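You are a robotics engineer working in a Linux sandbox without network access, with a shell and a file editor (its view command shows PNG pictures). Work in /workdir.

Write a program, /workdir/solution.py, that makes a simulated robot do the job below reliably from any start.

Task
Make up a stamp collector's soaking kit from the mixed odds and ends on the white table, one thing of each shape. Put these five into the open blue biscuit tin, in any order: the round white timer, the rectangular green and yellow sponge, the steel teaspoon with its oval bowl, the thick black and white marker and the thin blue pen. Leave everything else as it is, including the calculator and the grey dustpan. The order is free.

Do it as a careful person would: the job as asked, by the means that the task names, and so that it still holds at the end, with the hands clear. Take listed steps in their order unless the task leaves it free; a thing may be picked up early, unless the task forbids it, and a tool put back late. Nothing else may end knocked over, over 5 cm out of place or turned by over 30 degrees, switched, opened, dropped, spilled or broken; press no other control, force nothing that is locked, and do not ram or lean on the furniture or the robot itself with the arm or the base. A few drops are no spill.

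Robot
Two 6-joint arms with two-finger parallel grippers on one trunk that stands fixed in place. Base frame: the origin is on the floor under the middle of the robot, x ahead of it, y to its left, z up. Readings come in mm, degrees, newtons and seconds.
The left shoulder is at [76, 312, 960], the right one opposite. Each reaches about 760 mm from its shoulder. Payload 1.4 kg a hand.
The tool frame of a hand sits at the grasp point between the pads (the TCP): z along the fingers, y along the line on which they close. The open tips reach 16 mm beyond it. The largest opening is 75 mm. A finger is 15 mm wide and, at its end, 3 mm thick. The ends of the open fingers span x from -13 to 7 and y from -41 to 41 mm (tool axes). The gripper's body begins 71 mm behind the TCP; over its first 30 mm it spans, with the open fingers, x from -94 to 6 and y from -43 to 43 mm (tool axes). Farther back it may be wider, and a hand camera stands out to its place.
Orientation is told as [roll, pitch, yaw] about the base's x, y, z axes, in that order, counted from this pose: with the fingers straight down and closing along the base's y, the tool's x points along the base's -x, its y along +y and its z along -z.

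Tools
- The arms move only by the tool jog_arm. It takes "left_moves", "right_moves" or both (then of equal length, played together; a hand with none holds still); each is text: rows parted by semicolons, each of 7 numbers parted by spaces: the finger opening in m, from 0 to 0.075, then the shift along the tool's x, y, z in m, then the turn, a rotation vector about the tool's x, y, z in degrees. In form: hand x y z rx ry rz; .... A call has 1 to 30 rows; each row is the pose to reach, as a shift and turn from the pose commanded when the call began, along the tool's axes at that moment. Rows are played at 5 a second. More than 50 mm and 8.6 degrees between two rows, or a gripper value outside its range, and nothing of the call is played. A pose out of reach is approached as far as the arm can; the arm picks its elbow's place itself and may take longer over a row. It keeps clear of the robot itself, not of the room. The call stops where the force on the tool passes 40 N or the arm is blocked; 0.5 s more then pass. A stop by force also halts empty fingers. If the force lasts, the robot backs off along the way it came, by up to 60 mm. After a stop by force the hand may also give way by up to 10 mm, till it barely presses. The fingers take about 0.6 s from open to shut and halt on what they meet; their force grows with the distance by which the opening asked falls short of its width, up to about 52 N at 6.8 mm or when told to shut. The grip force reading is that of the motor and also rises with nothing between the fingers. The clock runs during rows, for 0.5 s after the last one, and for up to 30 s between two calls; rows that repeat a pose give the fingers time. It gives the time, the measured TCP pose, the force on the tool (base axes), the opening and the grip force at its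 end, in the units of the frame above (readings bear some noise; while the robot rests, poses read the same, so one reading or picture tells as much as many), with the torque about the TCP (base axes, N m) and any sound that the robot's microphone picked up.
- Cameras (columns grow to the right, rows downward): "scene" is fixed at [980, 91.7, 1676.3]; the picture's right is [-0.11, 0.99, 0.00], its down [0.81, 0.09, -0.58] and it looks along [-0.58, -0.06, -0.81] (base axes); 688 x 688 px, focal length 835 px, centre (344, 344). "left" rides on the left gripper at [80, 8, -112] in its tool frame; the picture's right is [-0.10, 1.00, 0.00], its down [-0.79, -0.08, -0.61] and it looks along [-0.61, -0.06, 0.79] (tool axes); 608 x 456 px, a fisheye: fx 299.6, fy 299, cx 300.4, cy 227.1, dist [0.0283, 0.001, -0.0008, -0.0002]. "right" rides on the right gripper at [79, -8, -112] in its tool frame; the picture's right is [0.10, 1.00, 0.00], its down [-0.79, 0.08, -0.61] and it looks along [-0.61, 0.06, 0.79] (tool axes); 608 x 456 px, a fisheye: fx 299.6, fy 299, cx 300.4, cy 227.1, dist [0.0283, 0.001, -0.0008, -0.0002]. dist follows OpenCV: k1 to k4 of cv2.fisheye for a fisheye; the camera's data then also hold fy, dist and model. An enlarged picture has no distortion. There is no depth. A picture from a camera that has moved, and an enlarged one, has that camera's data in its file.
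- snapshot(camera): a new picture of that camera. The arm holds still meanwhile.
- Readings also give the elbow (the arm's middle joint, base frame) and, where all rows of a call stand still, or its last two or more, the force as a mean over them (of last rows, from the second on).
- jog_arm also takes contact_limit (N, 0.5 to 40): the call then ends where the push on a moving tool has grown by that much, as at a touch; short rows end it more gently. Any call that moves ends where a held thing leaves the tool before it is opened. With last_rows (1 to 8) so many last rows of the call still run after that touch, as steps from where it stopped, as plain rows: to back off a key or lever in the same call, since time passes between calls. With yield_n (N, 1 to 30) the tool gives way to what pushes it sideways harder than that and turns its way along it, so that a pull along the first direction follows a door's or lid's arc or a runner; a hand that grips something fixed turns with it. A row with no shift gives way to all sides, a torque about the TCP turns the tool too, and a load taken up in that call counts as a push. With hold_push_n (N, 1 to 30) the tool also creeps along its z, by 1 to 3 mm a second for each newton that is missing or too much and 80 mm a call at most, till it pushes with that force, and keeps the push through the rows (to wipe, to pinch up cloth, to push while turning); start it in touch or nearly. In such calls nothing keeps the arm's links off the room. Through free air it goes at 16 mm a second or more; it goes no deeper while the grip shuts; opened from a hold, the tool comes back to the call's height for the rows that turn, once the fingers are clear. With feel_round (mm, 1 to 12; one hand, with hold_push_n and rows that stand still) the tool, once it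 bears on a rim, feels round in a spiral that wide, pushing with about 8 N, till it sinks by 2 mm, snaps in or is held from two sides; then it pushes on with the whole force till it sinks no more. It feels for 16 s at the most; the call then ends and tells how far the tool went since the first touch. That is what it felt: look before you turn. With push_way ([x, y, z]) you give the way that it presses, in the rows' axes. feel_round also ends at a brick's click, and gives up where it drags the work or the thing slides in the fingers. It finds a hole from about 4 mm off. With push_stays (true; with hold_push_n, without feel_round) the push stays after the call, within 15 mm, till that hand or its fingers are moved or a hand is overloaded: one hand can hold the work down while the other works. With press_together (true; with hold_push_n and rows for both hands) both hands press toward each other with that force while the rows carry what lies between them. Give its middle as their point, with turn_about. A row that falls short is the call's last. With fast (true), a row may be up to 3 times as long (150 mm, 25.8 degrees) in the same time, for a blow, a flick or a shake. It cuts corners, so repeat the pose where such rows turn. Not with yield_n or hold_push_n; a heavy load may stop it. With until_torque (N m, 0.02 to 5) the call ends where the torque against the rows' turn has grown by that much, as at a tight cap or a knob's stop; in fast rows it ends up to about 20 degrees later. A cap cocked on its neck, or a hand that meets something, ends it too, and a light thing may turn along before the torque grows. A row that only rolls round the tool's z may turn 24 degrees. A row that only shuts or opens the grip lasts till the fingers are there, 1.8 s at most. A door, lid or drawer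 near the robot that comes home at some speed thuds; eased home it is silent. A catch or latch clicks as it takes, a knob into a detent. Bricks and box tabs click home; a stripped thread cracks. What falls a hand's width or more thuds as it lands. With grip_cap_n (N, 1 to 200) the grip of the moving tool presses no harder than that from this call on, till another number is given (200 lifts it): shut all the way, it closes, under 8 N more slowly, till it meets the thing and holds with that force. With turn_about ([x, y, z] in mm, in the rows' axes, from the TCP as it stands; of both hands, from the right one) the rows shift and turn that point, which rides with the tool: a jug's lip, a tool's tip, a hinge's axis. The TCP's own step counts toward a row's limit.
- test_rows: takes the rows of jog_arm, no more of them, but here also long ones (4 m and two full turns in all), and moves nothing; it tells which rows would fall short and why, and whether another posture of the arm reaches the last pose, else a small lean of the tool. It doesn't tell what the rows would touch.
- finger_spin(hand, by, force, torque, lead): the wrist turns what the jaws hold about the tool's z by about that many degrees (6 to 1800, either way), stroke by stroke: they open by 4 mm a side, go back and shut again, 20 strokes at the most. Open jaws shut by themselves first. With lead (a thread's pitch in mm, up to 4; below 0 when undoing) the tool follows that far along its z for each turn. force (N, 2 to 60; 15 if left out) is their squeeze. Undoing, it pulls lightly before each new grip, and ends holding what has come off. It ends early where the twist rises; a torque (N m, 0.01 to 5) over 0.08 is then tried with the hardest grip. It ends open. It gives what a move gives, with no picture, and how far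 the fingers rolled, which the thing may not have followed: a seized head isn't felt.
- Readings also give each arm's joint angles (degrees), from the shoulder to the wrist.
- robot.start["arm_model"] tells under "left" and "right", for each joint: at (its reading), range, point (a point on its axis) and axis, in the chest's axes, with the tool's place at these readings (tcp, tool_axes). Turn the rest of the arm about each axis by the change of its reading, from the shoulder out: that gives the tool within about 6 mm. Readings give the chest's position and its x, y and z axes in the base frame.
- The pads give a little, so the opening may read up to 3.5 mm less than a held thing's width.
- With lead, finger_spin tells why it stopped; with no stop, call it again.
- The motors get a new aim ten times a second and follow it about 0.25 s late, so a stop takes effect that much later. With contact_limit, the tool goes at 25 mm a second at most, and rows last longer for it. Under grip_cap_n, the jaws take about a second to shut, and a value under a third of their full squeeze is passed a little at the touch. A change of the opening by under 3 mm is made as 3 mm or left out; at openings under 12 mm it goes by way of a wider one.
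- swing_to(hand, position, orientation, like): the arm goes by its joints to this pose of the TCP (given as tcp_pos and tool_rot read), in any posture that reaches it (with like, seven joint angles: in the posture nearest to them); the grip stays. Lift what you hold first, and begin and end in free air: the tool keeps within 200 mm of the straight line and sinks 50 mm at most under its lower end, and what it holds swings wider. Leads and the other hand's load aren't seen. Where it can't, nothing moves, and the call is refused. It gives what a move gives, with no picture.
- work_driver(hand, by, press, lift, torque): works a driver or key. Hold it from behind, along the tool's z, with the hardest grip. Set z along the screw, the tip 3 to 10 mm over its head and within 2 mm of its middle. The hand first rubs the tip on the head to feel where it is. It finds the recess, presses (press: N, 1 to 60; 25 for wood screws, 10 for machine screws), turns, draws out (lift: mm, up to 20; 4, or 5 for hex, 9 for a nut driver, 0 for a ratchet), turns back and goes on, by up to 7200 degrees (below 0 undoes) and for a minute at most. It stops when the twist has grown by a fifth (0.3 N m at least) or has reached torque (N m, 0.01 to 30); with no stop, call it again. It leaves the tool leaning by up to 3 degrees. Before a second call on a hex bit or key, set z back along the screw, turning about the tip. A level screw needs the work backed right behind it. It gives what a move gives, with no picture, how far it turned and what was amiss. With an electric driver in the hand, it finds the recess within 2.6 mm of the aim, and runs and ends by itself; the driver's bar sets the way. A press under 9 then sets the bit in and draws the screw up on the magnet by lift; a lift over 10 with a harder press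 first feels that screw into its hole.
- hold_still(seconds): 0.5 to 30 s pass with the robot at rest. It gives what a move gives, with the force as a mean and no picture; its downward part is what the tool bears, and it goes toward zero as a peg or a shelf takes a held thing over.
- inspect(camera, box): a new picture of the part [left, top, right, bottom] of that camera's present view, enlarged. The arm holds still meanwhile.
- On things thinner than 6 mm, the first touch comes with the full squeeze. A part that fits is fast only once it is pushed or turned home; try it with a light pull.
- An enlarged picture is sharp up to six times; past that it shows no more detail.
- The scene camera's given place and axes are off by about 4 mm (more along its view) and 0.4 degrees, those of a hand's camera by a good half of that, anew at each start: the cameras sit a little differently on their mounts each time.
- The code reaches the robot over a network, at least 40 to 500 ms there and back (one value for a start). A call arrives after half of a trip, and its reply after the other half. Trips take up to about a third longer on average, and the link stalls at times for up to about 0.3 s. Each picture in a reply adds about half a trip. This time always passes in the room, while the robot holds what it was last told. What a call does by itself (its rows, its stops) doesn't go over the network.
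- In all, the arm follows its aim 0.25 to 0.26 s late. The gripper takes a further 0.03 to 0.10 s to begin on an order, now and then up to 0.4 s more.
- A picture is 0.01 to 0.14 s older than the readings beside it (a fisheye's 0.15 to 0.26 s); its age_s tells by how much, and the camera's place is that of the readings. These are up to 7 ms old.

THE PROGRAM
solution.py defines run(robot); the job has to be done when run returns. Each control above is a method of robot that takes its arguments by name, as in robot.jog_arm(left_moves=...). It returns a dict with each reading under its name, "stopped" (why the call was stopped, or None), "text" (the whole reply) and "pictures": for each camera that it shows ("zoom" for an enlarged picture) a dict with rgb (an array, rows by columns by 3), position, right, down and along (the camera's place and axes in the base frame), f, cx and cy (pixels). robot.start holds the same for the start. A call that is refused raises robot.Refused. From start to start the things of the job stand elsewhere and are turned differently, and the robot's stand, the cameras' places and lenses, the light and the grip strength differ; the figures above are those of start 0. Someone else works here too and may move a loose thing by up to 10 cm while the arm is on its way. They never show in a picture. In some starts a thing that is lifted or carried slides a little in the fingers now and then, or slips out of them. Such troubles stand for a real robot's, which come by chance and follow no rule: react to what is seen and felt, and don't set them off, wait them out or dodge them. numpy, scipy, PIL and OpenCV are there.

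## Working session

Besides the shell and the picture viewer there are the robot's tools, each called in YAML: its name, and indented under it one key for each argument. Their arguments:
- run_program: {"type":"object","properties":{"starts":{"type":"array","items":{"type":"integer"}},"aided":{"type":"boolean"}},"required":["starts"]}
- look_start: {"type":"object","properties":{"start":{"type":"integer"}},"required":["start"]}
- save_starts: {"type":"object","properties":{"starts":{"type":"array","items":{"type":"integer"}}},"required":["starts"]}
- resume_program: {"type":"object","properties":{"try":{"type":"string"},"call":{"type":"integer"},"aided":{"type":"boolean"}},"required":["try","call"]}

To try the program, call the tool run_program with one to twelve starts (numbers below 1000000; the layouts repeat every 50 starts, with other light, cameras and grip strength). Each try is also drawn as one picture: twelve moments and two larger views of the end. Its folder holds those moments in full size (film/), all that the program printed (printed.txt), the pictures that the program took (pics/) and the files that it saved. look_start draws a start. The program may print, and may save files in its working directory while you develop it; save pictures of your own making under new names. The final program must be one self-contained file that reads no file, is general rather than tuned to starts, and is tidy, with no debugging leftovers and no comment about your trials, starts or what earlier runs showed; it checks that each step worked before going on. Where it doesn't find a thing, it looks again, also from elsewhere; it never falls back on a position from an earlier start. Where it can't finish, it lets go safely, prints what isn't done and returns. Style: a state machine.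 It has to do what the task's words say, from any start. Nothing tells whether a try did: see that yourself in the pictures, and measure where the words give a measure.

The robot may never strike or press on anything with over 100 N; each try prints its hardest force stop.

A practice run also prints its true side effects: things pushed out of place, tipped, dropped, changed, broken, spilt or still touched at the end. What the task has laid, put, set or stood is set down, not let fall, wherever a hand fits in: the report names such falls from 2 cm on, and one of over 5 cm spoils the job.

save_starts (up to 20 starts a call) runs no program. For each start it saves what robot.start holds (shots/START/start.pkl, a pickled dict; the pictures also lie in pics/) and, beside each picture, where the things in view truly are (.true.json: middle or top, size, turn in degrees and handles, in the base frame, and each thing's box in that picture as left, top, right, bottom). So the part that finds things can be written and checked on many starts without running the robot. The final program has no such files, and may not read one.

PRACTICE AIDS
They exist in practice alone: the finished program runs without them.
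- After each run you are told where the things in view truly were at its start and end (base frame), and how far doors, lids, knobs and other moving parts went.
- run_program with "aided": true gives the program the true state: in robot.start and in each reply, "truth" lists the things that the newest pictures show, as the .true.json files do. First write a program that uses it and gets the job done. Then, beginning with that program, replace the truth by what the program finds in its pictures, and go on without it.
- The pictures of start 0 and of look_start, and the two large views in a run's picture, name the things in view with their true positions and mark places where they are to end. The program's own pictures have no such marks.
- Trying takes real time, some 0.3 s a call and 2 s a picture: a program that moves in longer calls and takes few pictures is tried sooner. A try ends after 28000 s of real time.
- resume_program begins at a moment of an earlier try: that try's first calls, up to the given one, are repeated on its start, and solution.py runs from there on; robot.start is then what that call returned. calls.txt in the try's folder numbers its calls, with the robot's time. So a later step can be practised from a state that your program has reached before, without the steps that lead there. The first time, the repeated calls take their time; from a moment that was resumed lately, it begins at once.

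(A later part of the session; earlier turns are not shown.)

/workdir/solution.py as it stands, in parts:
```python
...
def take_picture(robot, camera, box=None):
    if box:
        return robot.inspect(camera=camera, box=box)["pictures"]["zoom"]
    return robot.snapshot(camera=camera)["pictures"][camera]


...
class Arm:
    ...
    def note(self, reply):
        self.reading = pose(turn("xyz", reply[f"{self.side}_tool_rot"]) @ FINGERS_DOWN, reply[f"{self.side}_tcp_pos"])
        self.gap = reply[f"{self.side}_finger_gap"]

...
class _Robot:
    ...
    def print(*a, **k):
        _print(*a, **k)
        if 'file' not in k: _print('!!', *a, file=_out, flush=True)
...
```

```bash
cd /workdir && python3 - <<'EOF'
import cv2,numpy as np
ims=[np.clip(255*(cv2.imread('runs/020_start109/look%03d.jpg'%i)/255.)**.65,0,255).astype('u1') for i in (15,16,22,23)]
cv2.imwrite('pics/m.png',np.vstack([np.hstack(ims[:2]),np.hstack(ims[2:])]))
EOF
grep -A4 "\[152\] SET_DOWN\|\[94\] GRIP" runs/020_start109/out.txt | cut -c1-220; for d in runs/0{18,20}_start*; do awk -v d=$d '/GRIP sponge/{f=1} /VERIFY|RECOVER/{if(f)print d, s; f=0; s=""} f&&/fingers 0/{s=s" F:"$4"/"$6} f&&/held/{s=s" g:"$NF}' $d/out.txt; done
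```

```text
[94] GRIP sponge
   lower 3/13 11/11 5/7 9/5 4/3 -> left -0.3 lat(tool) [ 0.4 -3.8 -0.9] rot [ 1.   0.3 -0.6] F [-4.1, 0.1, 1.0]
   fingers 0.0 -> 28.5 force 4.2 moved [ 1.4 -0.7 -3. ]
   held [0. 0. 0. 0. 0. 0.] match 0.04 shown 0.54 n 11 gap 26.0
   look#16 left +bisc0.45/0.5 +time0.91/0.5 +mark0.88/0.4 +dust0.89/0.4 err [ -1.9  -3.6   1.2 -11.7  -4.9  -0.2] 
--
[152] SET_DOWN sponge
   lower 24/16 20/16 19/16 13/16 6/16 9/16 14/13 10/7 1/4 6/4 5/2 -> left -3.6 lat(tool) [ 0.9  0.4 -0.7] rot [0.  0.3 0. ] F [9.8, 2.5, 0.3]
   fingers 43 -> 43.1 force 0.1 moved [ 0.2  0.2 -1.5]
   fingers 75.0 -> 75.0 force 0.1 moved [-0.3 -0.7  3.1]
[167] VERIFY sponge
runs/018_start59  F:48.7/4.6 g:45.3 g:45.3
runs/018_start59  F:52.7/4.7 g:45.9 g:45.9
runs/018_start70  F:48.9/4.6 g:48.9 g:48.9
runs/018_start70  F:53.4/4.1 g:48.0 g:48.0
runs/018_start71  F:50.2/5.4 g:50.2 g:50.2
runs/018_start72  F:53.5/4.5 g:53.5 g:53.5
runs/018_start72  F:52.5/4.0 g:49.2 g:49.2
runs/018_start73  F:44.3/6.2 g:44.3 g:44.3 g:44.3
runs/018_start73  F:53.5/3.8 g:58.9 g:58.9
runs/018_start74  F:44.8/5.4 g:44.5 g:44.5
runs/018_start75  F:54.3/4.6 g:54.1 g:54.1
runs/018_start75  F:53.0/4.4 g:52.8 g:52.8
runs/018_start77  F:54.1/4.0 g:54.1 g:54.1
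runs/018_start77  F:53.0/4.1 g:49.6 g:49.6
runs/018_start78  F:53.8/4.6 g:53.8 g:53.8
runs/018_start78  F:53.8/4.4 g:53.8 g:53.8
runs/018_start79  F:52.8/5.0 g:52.8 g:52.8
runs/018_start79  F:51.8/5.1 g:51.8 g:51.8
runs/020_start101  F:51.3/4.5 g:51.3 g:51.3
runs/020_start101  F:53.5/4.5 g:53.5 g:53.5
runs/020_start105  F:53.5/4.1 g:52.7
runs/020_start107  F:51.5/4.0 g:51.5 g:51.5 g:51.5
runs/020_start107  F:51.5/5.3 g:50.4 g:50.4
runs/020_start108  F:48.7/4.3 g:45.4 g:45.4
runs/020_start108  F:53.8/4.6 g:53.8 g:53.8
runs/020_start109  F:28.5/4.2 g:26.0 g:26.0
runs/020_start109  F:27.0/5.2 g:27.0 g:27.0
runs/020_start109  F:27.3/4.7 g:27.3 g:27.3
runs/020_start110  F:51.2/5.1 g:50.8 g:50.8
runs/020_start110  F:52.1/4.7 g:52.1 g:52.1
runs/020_start120  F:48.5/4.3 g:45.3 g:45.8
runs/020_start120  F:52.7/4.2 g:52.2 g:52.2
runs/020_start120  F:53.6/4.4 g:50.4 g:50.4
runs/020_start123  F:48.4/4.4 g:42.0 g:42.0 g:42.0
runs/020_start123  F:53.9/3.8 g:53.9 g:53.9
runs/020_start129  F:51.3/4.4 g:51.3 g:51.3
runs/020_start129  F:53.7/4.7 g:49.7 g:49.7
runs/020_start79  F:53.8/4.5 g:50.6 g:50.6
runs/020_start79  F:55.0/4.7 g:55.0 g:55.0
```

View /workdir/pics/m.png

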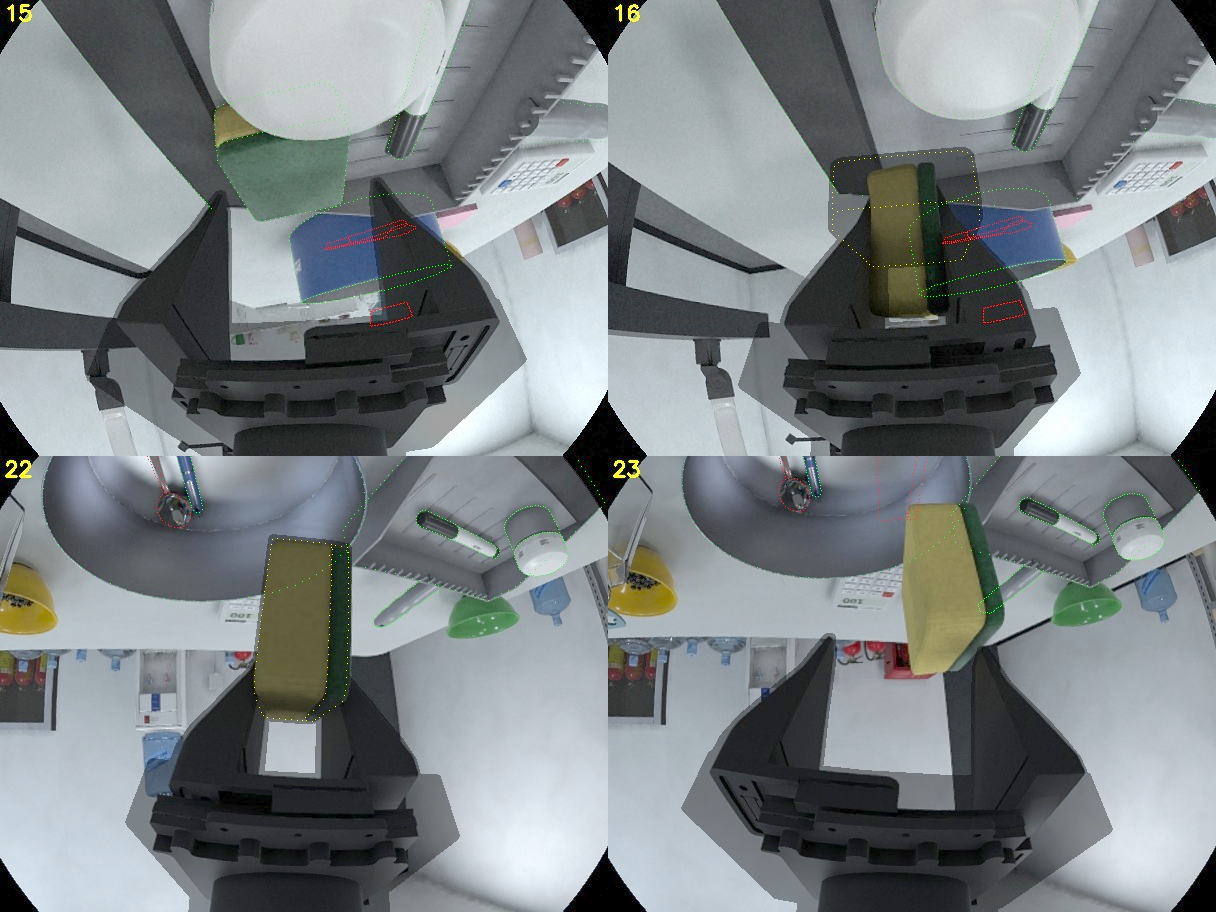

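```bash
cd /workdir && cat > exp_cling.py <<'EOF'
import numpy as np, cv2
from scipy.spatial.transform import Rotation
def run(robot):
    ims = []; st = {}
    def where(tag):
        r = robot.snapshot(camera=SIDE); h = robot.hold_still(seconds=0.5)
        im = np.clip(255 * (r["pictures"][SIDE]["rgb"][30:330, 130:470] / 255.) ** .65, 0, 255).astype("u1").copy(); cv2.putText(im, tag, (4, 20), 0, .6, (255, 0, 0), 2); ims.append(im)
        print(tag, h["time_s"], h[SIDE + "_tcp_pos"], h[SIDE + "_finger_gap"], h[SIDE + "_force"], [t.get("centre") for t in r["truth"] if t["name"] == "sponge"])
        st["R"] = Rotation.from_euler("xyz", h[SIDE + "_tool_rot"], degrees=True).as_matrix() @ np.diag([-1., 1, -1])
    def up(d, o, n=None):
        n = n or int(abs(d) / 8) + 2; u = st["R"].T @ [0, 0, d / 1000 / n]
        rows(";".join("%.4f %.4f %.4f %.4f 0 0 0" % (o / 1000, *(k * u)) for k in range(1, n + 1)))
    def rows(t, **k):
        r = robot.jog_arm(**{SIDE + "_moves": t}, **k)
        if r["stopped"]: print("STOP", r["stopped"][:80])
        if "heard" in r["text"]: print("heard")
    def fingers(o, **k): rows("%.4f 0 0 0 0 0 0;%.4f 0 0 0 0 0 0" % (o / 1000, o / 1000), **k)
    where("start")
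    exec(PLAN, dict(up=up, where=where, rows=rows, fingers=fingers, robot=robot))
    while len(ims) % 4: ims.append(ims[0] * 0)
    cv2.imwrite("x.png", np.vstack([np.hstack(ims[i:i + 4]) for i in range(0, len(ims), 4)])[..., ::-1])
EOF
sed -n 160,168p runs/020_start109/calls.txt
(echo 'SIDE="right"; PLAN="""
up(20,43);where("20");up(15,43);where("35");up(15,43);where("50");up(15,43);where("65");up(15,43);where("80");up(15,43);where("95");up(15,43);where("110")
"""'; cat exp_cling.py) > solution.py
```

```text
160 244.0 s jog_arm
161 245.1 s jog_arm
162 246.3 s jog_arm
163 247.5 s jog_arm
164 248.9 s jog_arm
165 250.9 s jog_arm
166 252.9 s jog_arm
167 255.3 s jog_arm
168 255.6 s snapshot
```

resume_program:
  try: "020_start109"
  call: 164
  aided: true

```text
start 109: the program ran to its end; ended at 274 s after 23 calls; force stops 0; side effects: sponge is still touched; picture: runs/022_start109/film.png
truly, at the start (base frame, mm): kitchen timer middle [608.0, 230.0, 771.0], turned -90.0 degrees; biscuit tin top [668.0, -100.0, 754.0], turned -90.0 degrees; sponge middle [591.0, 125.0, 770.0]; marker pen middle [668.0, 170.0, 763.0], turned -90.0 degrees; teaspoon middle [519.0, -69.0, 757.0], turned 99.0 degrees; pen middle [526.0, -354.0, 755.0], turned 115.0 degrees
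truly, at the end (base frame, mm): kitchen timer middle [610.0, 230.0, 771.0], turned -90.0 degrees; biscuit tin top [668.0, -99.0, 754.0], turned -90.0 degrees; sponge middle [645.0, -52.0, 860.0]; marker pen middle [670.0, 170.0, 763.0], turned -90.0 degrees; teaspoon middle [683.0, -137.0, 761.0], turned 18.0 degrees; pen middle [670.0, -119.0, 760.0], turned -163.0 degrees; biscuit tin middle [668.0, -99.0, 792.0], turned -90.0 degrees; sticky notes middle [820.0, -150.0, 755.0], turned -90.0 degrees; dustpan middle [688.0, 170.0, 782.0], turned -180.0 degrees; funnel middle [727.0, -320.0, 856.0], turned -90.0 degrees; glass jar middle [727.0, -324.0, 806.0], turned -95.0 degrees; calculator middle [898.0, 0.0, 760.0], turned -90.0 degrees; dial middle [610.0, 230.0, 802.0], turned to 0.0 degrees (shut 0.0, open 355.0); bowl middle [852.0, -335.0, 779.0], turned -90.0 degrees
truly, parts that move: dial turns from 0 (shut) to 355 (open) degrees: 0 at the start, 0 to 0 on the way, 0 at the end
start 250.7 [644.0, -58.2, 807.3] 43.1 [4.6, 1.6, 0.1] [[649.0, -53.0, 787.0]]
20 254.3 [640.1, -59.7, 813.8] 43.1 [-0.9, -0.3, -1.6] [[648.0, -53.0, 787.0]]
35 257.5 [639.0, -59.6, 827.9] 43.1 [1.6, 1.2, -1.6] [[648.0, -52.0, 787.0]]
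50 260.7 [638.9, -59.9, 841.5] 43.1 [2.1, 1.1, -2.0] [[646.0, -53.0, 790.0]]
65 263.9 [639.0, -59.8, 855.6] 43.1 [1.0, 0.5, -1.7] [[645.0, -53.0, 804.0]]
80 267.1 [639.5, -59.6, 871.2] 43.1 [0.9, 0.2, -1.9] [[646.0, -53.0, 819.0]]
95 270.2 [638.6, -60.2, 886.8] 43.1 [-1.3, -0.3, -3.0] [[642.0, -52.0, 834.0]]
110 273.4 [641.0, -59.5, 911.9] 43.1 [-4.0, -1.3, -1.4] [[646.0, -52.0, 860.0]]
```

View /workdir/runs/022_start109/x.png

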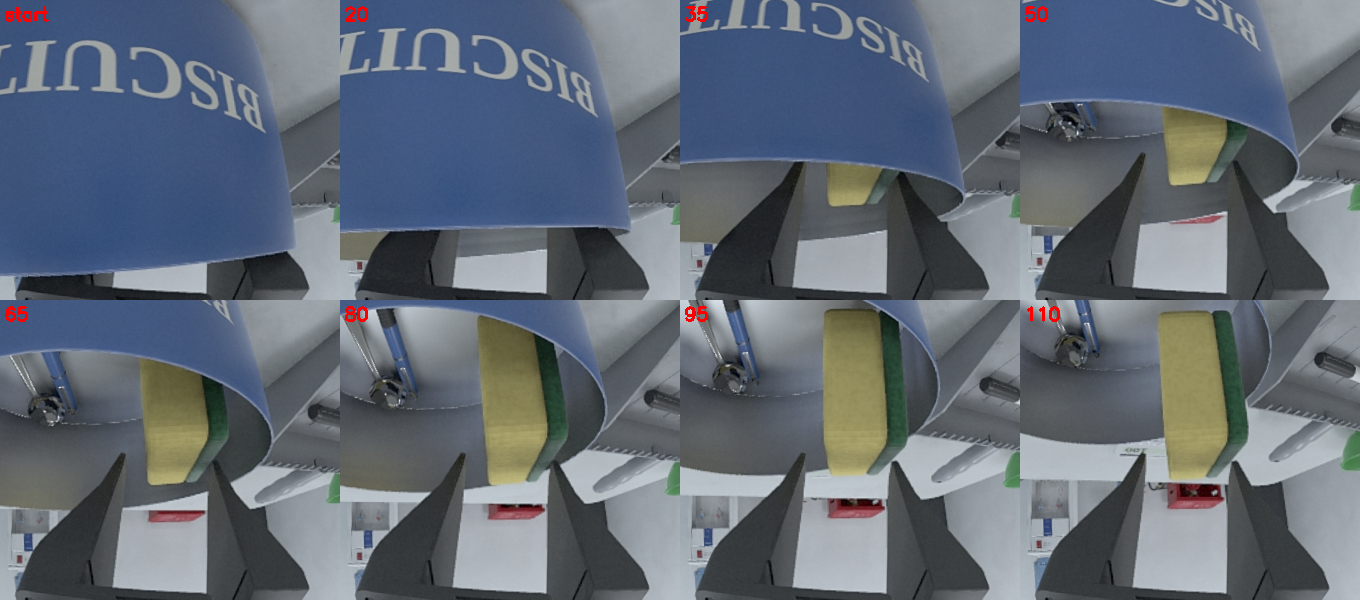

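```bash
cd /workdir && wc -l src/*.py && cat src/g_arm.py
```

```text
   92 src/a_geom.py
   81 src/b_shapes.py
  251 src/c_vision.py
   96 src/d_body.py
  285 src/e_world.py
  230 src/f_plan.py
  181 src/g_arm.py
  296 src/h_job.py
 1512 total
# ---------------------------------------------------------------- moving an arm

PARKED = {"left": np.array([40.0, 300, 230, 10, 0, 0]), "right": np.array([-40.0, 300, 230, 10, 0, 0])}
ROWS_PER_CALL = 24
UNSEEN_CLUTTER = 25.0
STICKING = 26.0    # the most that joint friction swallows of a move
LIGHT_TOUCH = 5.0  # how far the command may lie beyond what the hand touches
HELD_SPREAD = np.array([1.0, 4, 1.5, 1.5, 1, 1.5])
SWINGS = (-10, 10, -20, 20, -32, 32, -45, 45)


class Trouble(Exception):
    """A step didn't work."""


class Arm:
    """One arm with its gripper and camera. Moves are counted from where it is read to be, so its lag cancels."""

    def __init__(self, robot, side, world):
        self.robot, self.side, self.world = robot, side, world
        self.opening = FULL_OPENING
        self.load, self.held = None, None  # the form of the thing in the hand, and its pose in tool axes
        self.parked = side == "left"
        self.note(robot.start)
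        view = View(robot.start["pictures"][side])
        self.told_mount = inverse(self.reading) @ view.camera
        self.mount = shifted(self.told_mount, -finger_offset(view.seen_from(self.told_mount), self.gap))

    def note(self, reply):
        self.reading = pose(turn("xyz", reply[f"{self.side}_tool_rot"]) @ FINGERS_DOWN, reply[f"{self.side}_tcp_pos"])
        self.gap = reply[f"{self.side}_finger_gap"]

    @property
    def tool(self):
        return self.world.corrected(self.side, self.reading)

    def points(self):
        """Points on the hand and on what it holds, with room for that to slide down, in tool axes."""
        hand = hand_points(max(self.gap, self.opening))
        if not self.load:
            return hand
        return np.vstack([hand, apply(self.held, underside(self.load) - self.load.size[2] / 4 * UP)])

    # -- seeing

    def shot(self, box=None, white=None, picture=None):
        """A picture in tool axes, with the hand masked out. The pose of the held thing is measured in it."""
        view = View(picture or take_picture(self.robot, self.side, box), white)
        self.reading = view.camera @ inverse(self.told_mount)
        view = view.seen_from(self.mount)
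        for part in hand_bodies(self.gap):
            view.block(part)
        if self.load:
            self.find_load(view)
            view.block(self.load.points(self.held))
        return Shot(self.side, view, self.reading, self.mount, self.shot)

    def look(self, on_table=(), in_tin=(), picture=None):
        return self.world.observe(self.shot(picture=picture), on_table, in_tin)

    def find_load(self, view):
        """Measures how the held thing lies. It may have slid down, or swung about the pads."""
        about_pads, unmoved = shifted(self.held, -PAD), shifted(np.eye(4), PAD)
        shape = self.load.moved(about_pads)
        guesses = [shifted(unmoved, -slide * self.held[:3, 2]) for slide in range(7, shape.size[2] - 15, 7)]
        guesses += [pose(turn("y", swing), PAD) for swing in SWINGS if shape.period]
        still, *moved = (fit(view, shape, guess, HELD_SPREAD) for guess in (unmoved, *guesses))
        best = max(moved, key=lambda sighting: sighting.merit)
        best = best if best.merit > still.merit + 0.1 else still
        if best.beats(shape.sure):
            self.held = best.pose @ about_pads

    # -- moving

    def play(self, path, **options):
        """Plays a chain of readings that begins with the present one."""
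        self.parked = False
        for first in range(0, len(path) - 1, ROWS_PER_CALL):
            steps = inverse(path[first]) @ path[first + 1:first + 1 + ROWS_PER_CALL]
            rows = np.c_[np.full(len(steps), self.opening / 1000), steps[:, :3, 3] / 1000,
                         Rotation.from_matrix(steps[:, :3, :3]).as_rotvec(degrees=True)]
            text = ";".join(" ".join(f"{value:.5f}" for value in row) for row in rows)
            reply = self.robot.jog_arm(**{f"{self.side}_moves": text}, **options)
            self.note(reply)
            if reply["stopped"]:
                raise Trouble(f"the {self.side} arm was stopped: {reply['stopped']}")

    def follow(self, postures, step):
        """Goes through postures in rows of about a step's length, drawing in those that are out of reach."""
        for _ in range(3):
            postures[:, 1] -= np.clip(3 - slack(self.side, tool_in(self.side, postures)), 0, 15) * (postures[:, 1] > 350)
        postures = np.vstack([posture(self.side, self.reading), postures])
        tools = tool_in(self.side, postures)
        turns = np.degrees(Rotation.from_matrix((inverse(tools[:-1]) @ tools[1:])[:, :3, :3]).magnitude())
        turns = np.maximum(turns, abs(np.diff(postures[:, [0, 3, 4, 5]], axis=0)).max(1))
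        lengths = np.linalg.norm(np.diff(tools[:, :3, 3], axis=0), axis=1)
        run = np.r_[0, np.cumsum(np.maximum(lengths / step, turns / 6.5) + 1e-6)]
        rows = np.linspace(0, run[-1], int(run[-1]) + 2)
        self.play(tool_in(self.side, np.stack([np.interp(rows, run, column) for column in postures.T], 1)))
        self.world.loosen(self.side, ERROR_PER_ROW * np.sqrt(run[-1] * step / 30))

    def posture_for(self, tool):
        return posture(self.side, self.world.as_read(self.side, tool))

    def glide(self, tool, step=20.0):
        self.follow(self.posture_for(tool)[None], step)

    def rise(self, height):
        """Straight up until the TCP is at a height."""
        goal = shifted(self.tool, (height - self.tool[2, 3]) * UP)
        for _ in range(4):
            if self.tool[2, 3] < height - 6:
                self.glide(goal)

    def travel(self, goal):
        """Goes to a pose, over all that lies between."""
        relief = Relief(self.world, (self.tool[:3, 3] + goal[:3, 3]) / 2, 600.0, 3.0)
        postures = np.linspace(posture(self.side, self.reading), self.posture_for(goal), 25)
        points = apply(self.world.corrected(self.side, tool_in(self.side, postures)), self.points())
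        ground = TABLE + UNSEEN_CLUTTER * (np.linalg.norm(goal[:2, 3] - self.tool[:2, 3]) > 70)
        lifts = np.maximum(np.maximum(relief.heights(points, 18), ground) + 22 - points[..., 2], 0).max(-1)
        lifts = np.max([np.pad(lifts, 2)[i:i + len(lifts)] for i in range(5)], axis=0)
        self.rise(self.tool[2, 3] + lifts[0])
        postures[:, 2] += lifts
        postures[0] = posture(self.side, self.reading)
        self.follow(postures[1:], 28.0 if self.load else 38.0)
        for _ in range(3):
            miss = twist_between(self.tool, goal)
            if np.linalg.norm(miss[3:]) > 9 or np.linalg.norm(miss[:3]) > 3:
                self.glide(goal)

    def hover_over(self, tool, clearance):
        """The pose above another from which the hand can come straight down to it."""
        relief = Relief(self.world, tool[:3, 3], 300.0, 2.0)
        points = apply(tool, self.points())
        lift = (np.maximum(relief.heights(points, 22), TABLE) - points[..., 2]).max()
        return shifted(tool, (max(lift, 0.0) + clearance) * UP)

    def lower(self, goal, overrun):
        """Comes down to a pose in steps, and by overrun beyond it, until it touches. Gives its height above the pose."""
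        if np.linalg.norm(self.tool[:2, 3] - goal[:2, 3]) > 5:
            self.glide(shifted(goal, (self.tool[2, 3] - goal[2, 3]) * UP))
        start, missing = self.tool[2, 3], 0.0
        for _ in range(24):
            before = self.tool[2, 3] - goal[2, 3]
            if before < 1.0 - overrun:
                break
            step = min(max(before / 2.5, 4.0), 16.0, max(before + overrun, 2.0))
            self.glide(shifted(goal, (before - step) * UP), 10.0)
            gained = before - (self.tool[2, 3] - goal[2, 3])
            missing = missing + step - max(gained, 0.0) if gained < 0.5 * step else 0.0
            moving = start - self.tool[2, 3] > 4.0
            if missing > (np.clip(2 * before, LIGHT_TOUCH, STICKING) if moving else STICKING):
                break
        if missing > 2 * LIGHT_TOUCH:
            self.glide(shifted(self.tool, (missing - LIGHT_TOUCH) * UP))
        return self.tool[2, 3] - goal[2, 3]

    def holds(self, form):
        least, most = HANDLING[form].gaps
        return least < self.gap < most

    def set_fingers(self, opening, **options):
        self.opening = opening
        self.play(np.array([self.reading] * 3), **options)

    def let_go(self, form):
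        """Opens the fingers no wider than is needed."""
        self.load = None
        self.set_fingers(min(max(HANDLING[form].release, self.gap + 10, self.opening), FULL_OPENING))

    def withdraw(self, height):
        """Rises, slowly at first so that nothing comes along, and opens fully."""
        self.glide(shifted(self.tool, np.clip(height - self.tool[2, 3], 0, 40) * UP), 7.0)
        self.rise(height)
        self.set_fingers(FULL_OPENING)

    def park(self):
        if not self.parked:
            self.travel(self.world.corrected(self.side, tool_in(self.side, PARKED[self.side])))
            self.parked = True
```

```bash
cd /workdir && cat src/h_job.py
```

```text
# ---------------------------------------------------------------- the job

FAILURES_PER_THING, FAILURES_IN_ALL, INSPECTIONS = 8, 30, 3
DETOUR = 7.0  # the cost of taking a thing out of its turn
# Where a hand looks from in a search: its side, then the wrist's bearing and distance from the shoulder.
LOOKOUTS = (("right", 28, 290), ("right", 20, 450), ("right", -15, 360), ("left", -20, 420), ("left", -42, 300),
            ("right", 48, 380), ("left", 0, 330))


class State(Enum):
    SURVEY = auto()
    CHOOSE = auto()
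    SEARCH = auto()
    APPROACH = auto()
    AIM = auto()
    GRIP = auto()
    CARRY = auto()
    SET_DOWN = auto()
    VERIFY = auto()
    RECOVER = auto()
    INSPECT = auto()
    GIVE_UP = auto()
    REPORT = auto()
    DONE = auto()


class Goal(Enum):
    """Where a held thing is to be laid."""
    TIN = auto()
    RELAY = auto()
    BACK = auto()


class Job:
    """The state machine. Each state is the method of its name, which gives the next state."""

    def __init__(self, robot):
        self.robot, self.world = robot, World()
        self.scene = SceneCamera(robot, self.world)
        self.arms = {side: Arm(robot, side, self.world) for side in SHOULDERS}
        self.arm, self.thing = self.arms["right"], KIT[0]
        self.chosen_grip = self.place = self.hover_height = None
        self.goals = []  # the goals left to try for the thing in hand, the next one first
        self.failures, self.relays, self.inspections = Counter(), Counter(), 0

    def run(self):
        state = State.SURVEY
        while state is not State.DONE:
            try:
                state = getattr(self, state.name.lower())()
            except (Trouble, self.robot.Refused) as trouble:
                print(f"{state.name.lower()}, {self.thing.name}: {trouble}")
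                self.failures[self.thing] += 1
                if state is State.GIVE_UP:
                    state = State.REPORT
                else:
                    state = State.RECOVER if self.failures.total() < FAILURES_IN_ALL else State.GIVE_UP

    # -- helpers

    @property
    def form(self):
        return self.world.form[self.thing]

    def unknown(self):
        return [thing for thing in SHAPES if thing not in self.world.at]

    def lost(self):
        """The things that might have fallen into the tin."""
        return self.world.touched.intersection(self.unknown())

    def take_arm(self, side):
        for other in self.arms.values():
            if other.side != side:
                other.park()
        self.arm = self.arms[side]

    def park_arms(self):
        for arm in self.arms.values():
            arm.park()

    def go_to_lookout(self, side, azimuth, distance):
        self.take_arm(side)
        self.arm.travel(tool_in(side, np.array([azimuth, distance, 130.0, 28, 0, 0])))

    def check_load(self):
        if not self.arm.holds(self.form):
            raise Trouble(f"not held: the fingers stand at {self.arm.gap:.0f} mm")

    def come_down(self, tool, overrun, tolerance):
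        left_over = self.arm.lower(tool, overrun)
        if left_over > tolerance:
            raise Trouble(f"the hand met something {left_over:.0f} mm early")

    def place_for_load(self):
        goal, arm = self.goals[0], self.arm
        if goal is Goal.BACK:
            return Place(0.0, self.chosen_grip.tool, self.chosen_grip.tool @ arm.held, 0.0)
        return plan_place(self.world, arm.side, self.thing, arm.held, goal is Goal.TIN)

    # -- states

    def survey(self):
        """Finds the things in the pictures of the start."""
        pictures = self.robot.start["pictures"]
        self.scene.look([thing for thing in SHAPES if thing is not SPOON], picture=pictures["scene"])
        for side in ("right", "left"):
            self.arms[side].look(self.unknown(), picture=pictures[side])
        return State.CHOOSE

    def choose(self):
        """Picks the next thing, the hand and the grip. A thing that is hard to grip waits for those around it."""
        pending = [thing for thing in KIT if not self.world.packed(thing) and self.failures[thing] < FAILURES_PER_THING]
        if not pending:
            return State.INSPECT
        pending.sort(key=lambda thing: (thing is TIMER, self.failures[thing] // 4))
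        self.thing = pending[0]
        if self.thing not in self.world.at or TIN not in self.world.at:
            return State.SEARCH
        best, best_cost = None, np.inf
        for thing in pending:
            detour = DETOUR * (thing is not pending[0])
            if thing in self.world.at and detour < best_cost:
                tin_allowed = thing is not TIMER or len(pending) == 1  # it would be in the hand's way there
                move = plan_move(self.world, thing, tin_allowed, self.relays[thing] <= self.failures[thing])
                if move and move.grip.cost + detour < best_cost:
                    self.thing, best, best_cost = thing, move, move.grip.cost + detour
        if best is None:
            del self.world.at[self.thing]
            raise Trouble("no way to grip it and to lay it down")
        self.chosen_grip = best.grip
        self.goals = [Goal.TIN, Goal.TIN] * best.to_tin + [Goal.RELAY, Goal.RELAY, Goal.BACK]
        self.take_arm(best.grip.side)
        return State.APPROACH

    def search(self):
        """Looks for the thing and the tin with the fixed camera, then with the hands from one place after another."""
        def found_by(camera):
            camera.look(self.unknown(), self.lost())
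            return self.thing in self.world.at and TIN in self.world.at

        self.park_arms()
        if found_by(self.scene):
            return State.CHOOSE
        for lookout in LOOKOUTS:
            self.go_to_lookout(*lookout)
            if found_by(self.arm):
                return State.CHOOSE
        self.failures[self.thing] += 2
        raise Trouble("not found")

    def approach(self):
        """Hovers over the thing until the hand's own picture puts it right under the grip."""
        arm, thing = self.arm, self.thing
        for _ in range(4):
            arm.travel(arm.hover_over(self.chosen_grip.tool, 26.0))
            if thing not in arm.look([thing]):
                del self.world.at[thing]
                raise Trouble("not where it was")
            before = self.chosen_grip
            alike = [grip for grip in grips(self.world, arm.side, thing) if np.allclose(grip.held, before.held)]
            if not alike:
                return State.CHOOSE
            self.chosen_grip = min(alike, key=lambda grip: grip.cost + separation(grip.tool, before.tool)[1] / 8)
            if self.chosen_grip.cost > before.cost + 4:
                return State.CHOOSE
            aside, turned = separation(arm.tool, self.chosen_grip.tool)
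            if aside < 22 and turned < 8:
                return State.AIM
        raise Trouble("the hand doesn't settle over it")

    def aim(self):
        """Comes down until the fingertips are just above the thing, and centres them on it by another picture."""
        arm, thing, form = self.arm, self.thing, self.form
        self.hover_height = arm.tool[2, 3]
        self.world.touched.add(thing)
        arm.opening = self.chosen_grip.opening
        headroom = (form.size[2] + 9 - HANDLING[form].tips) * UP
        self.come_down(shifted(self.chosen_grip.tool, headroom), 0.0, 9.0)
        for _ in range(3):
            before = self.world.at[thing]
            arm.look([thing])
            aside, turned = separation(before, self.world.at[thing])
            if self.form is not form or aside > 20 or (form.period and turned > 10):
                raise Trouble("it has moved")
            tool = shifted(self.chosen_grip.tool, (self.world.at[thing] - before)[:3, 3] * [1, 1, 0])
            self.chosen_grip = self.chosen_grip._replace(tool=tool)
            if abs((arm.tool - tool)[:2, 3] @ tool[:2, 1]) < (arm.opening - HANDLING[form].width) / 6:
                break
            arm.glide(shifted(tool, headroom), 5.0)
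        return State.GRIP

    def grip(self):
        """Comes down around the thing, shuts the fingers and lifts it."""
        arm, grip, handling = self.arm, self.chosen_grip, HANDLING[self.form]
        lower_finger = (grip.opening - handling.width) / 2 * abs(grip.tool[2, 1])
        self.come_down(grip.tool, 0.0 if handling.tips else 4.0, 9.0 + lower_finger)
        if lower_finger > handling.tips + 2:  # it has met the ground early, and rises as the fingers close
            arm.set_fingers(handling.width + 9)
            arm.glide(shifted(grip.tool, -3 * UP))
        self.world.take_away(self.thing)
        arm.set_fingers(0.0, grip_cap_n=handling.force)
        self.check_load()
        arm.load, arm.held = self.form, grip.held
        arm.rise(self.hover_height)
        self.check_load()
        arm.look()
        return State.CARRY

    def carry(self):
        """Hovers over the place until the hand's own picture puts it right under the thing."""
        arm, checked = self.arm, False
        for _ in range(5):
            self.place = self.place_for_load()
            if not np.isfinite(self.place.cost):
                raise Trouble("no place for it")
            aside, turned = separation(arm.tool, self.place.tool)
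            if checked and aside < 25 and turned < 15:
                return State.SET_DOWN
            arm.travel(arm.hover_over(self.place.tool, 24.0))
            self.check_load()
            needed = {TIN} if self.goals[0] is Goal.TIN else set()
            checked = needed <= arm.look(needed)
            if not checked:
                self.scene.look(needed)
        raise Trouble("the hand doesn't settle over its place")

    def set_down(self):
        """Lowers the thing until it rests, and lets go."""
        arm, place = self.arm, self.place
        self.hover_height = arm.tool[2, 3]
        last_try = self.goals.count(self.goals[0]) == 1
        self.come_down(place.tool, 7.0 if place.fall < 3 else 0.0, max(HIGHEST_FALL - place.fall, 4) if last_try else 16)
        self.check_load()
        at = arm.tool @ arm.held
        arm.let_go(self.form)
        if self.goals[0] is Goal.RELAY:  # a finger that brushed it on the way up could set it rolling
            arm.set_fingers(FULL_OPENING)
        self.world.put(self.thing, flat_pose(*at[:2, 3], place.at[2, 3], yaw_of(at)), JUST_LAID)
        arm.withdraw(self.hover_height)
        return State.VERIFY

    def verify(self):
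        """Looks whether the thing lies where it was laid. If it isn't seen in the tin, it is sought outside."""
        if self.goals[0] is not Goal.TIN:
            self.relays[self.thing] += 1
            self.arm.look([self.thing])
        elif self.thing not in self.arm.look(in_tin=self.world.contents()):
            self.scene.look([self.thing])
        return State.CHOOSE

    def recover(self):
        """Goes on to the next goal with a thing that is still held; else draws back and looks for it."""
        arm, thing = self.arm, self.thing
        arm.set_fingers(arm.opening)
        if arm.load and arm.holds(arm.load):
            self.goals.pop(0)
            return State.CARRY if self.goals else State.GIVE_UP
        arm.let_go(self.form)
        arm.withdraw(TABLE + 140)
        if thing not in self.world.at or not self.world.packed(thing):
            arm.look([thing], self.world.touched & {thing})
        return State.CHOOSE

    def inspect(self):
        """Takes the hands away and makes sure that nothing of the kit lies outside the tin."""
        packed = self.world.contents()
        self.go_to_lookout(*LOOKOUTS[0])
        self.arm.look(KIT)
        self.park_arms()
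        self.scene.look((TIN, *KIT), self.lost())
        self.inspections += 1
        strayed = not set(packed) <= set(self.world.contents())
        return State.CHOOSE if strayed and self.inspections < INSPECTIONS else State.REPORT

    def give_up(self):
        """Lowers what is still held onto whatever is below it, and takes the hands away."""
        arm = self.arm
        if arm.load:
            lowest = apply(arm.tool, arm.points())[:, 2].min()
            arm.lower(shifted(arm.tool, (TABLE - lowest) * UP), 22.0)
        arm.let_go(self.form)
        arm.withdraw(TABLE + 140)
        self.park_arms()
        return State.REPORT

    def report(self):
        missing = [thing.name for thing in KIT if not self.world.packed(thing)]
        print("Not in the tin: " + ", ".join(missing) if missing else "All five things are in the tin.")
        return State.DONE


def run(robot):
    Job(robot).run()
```

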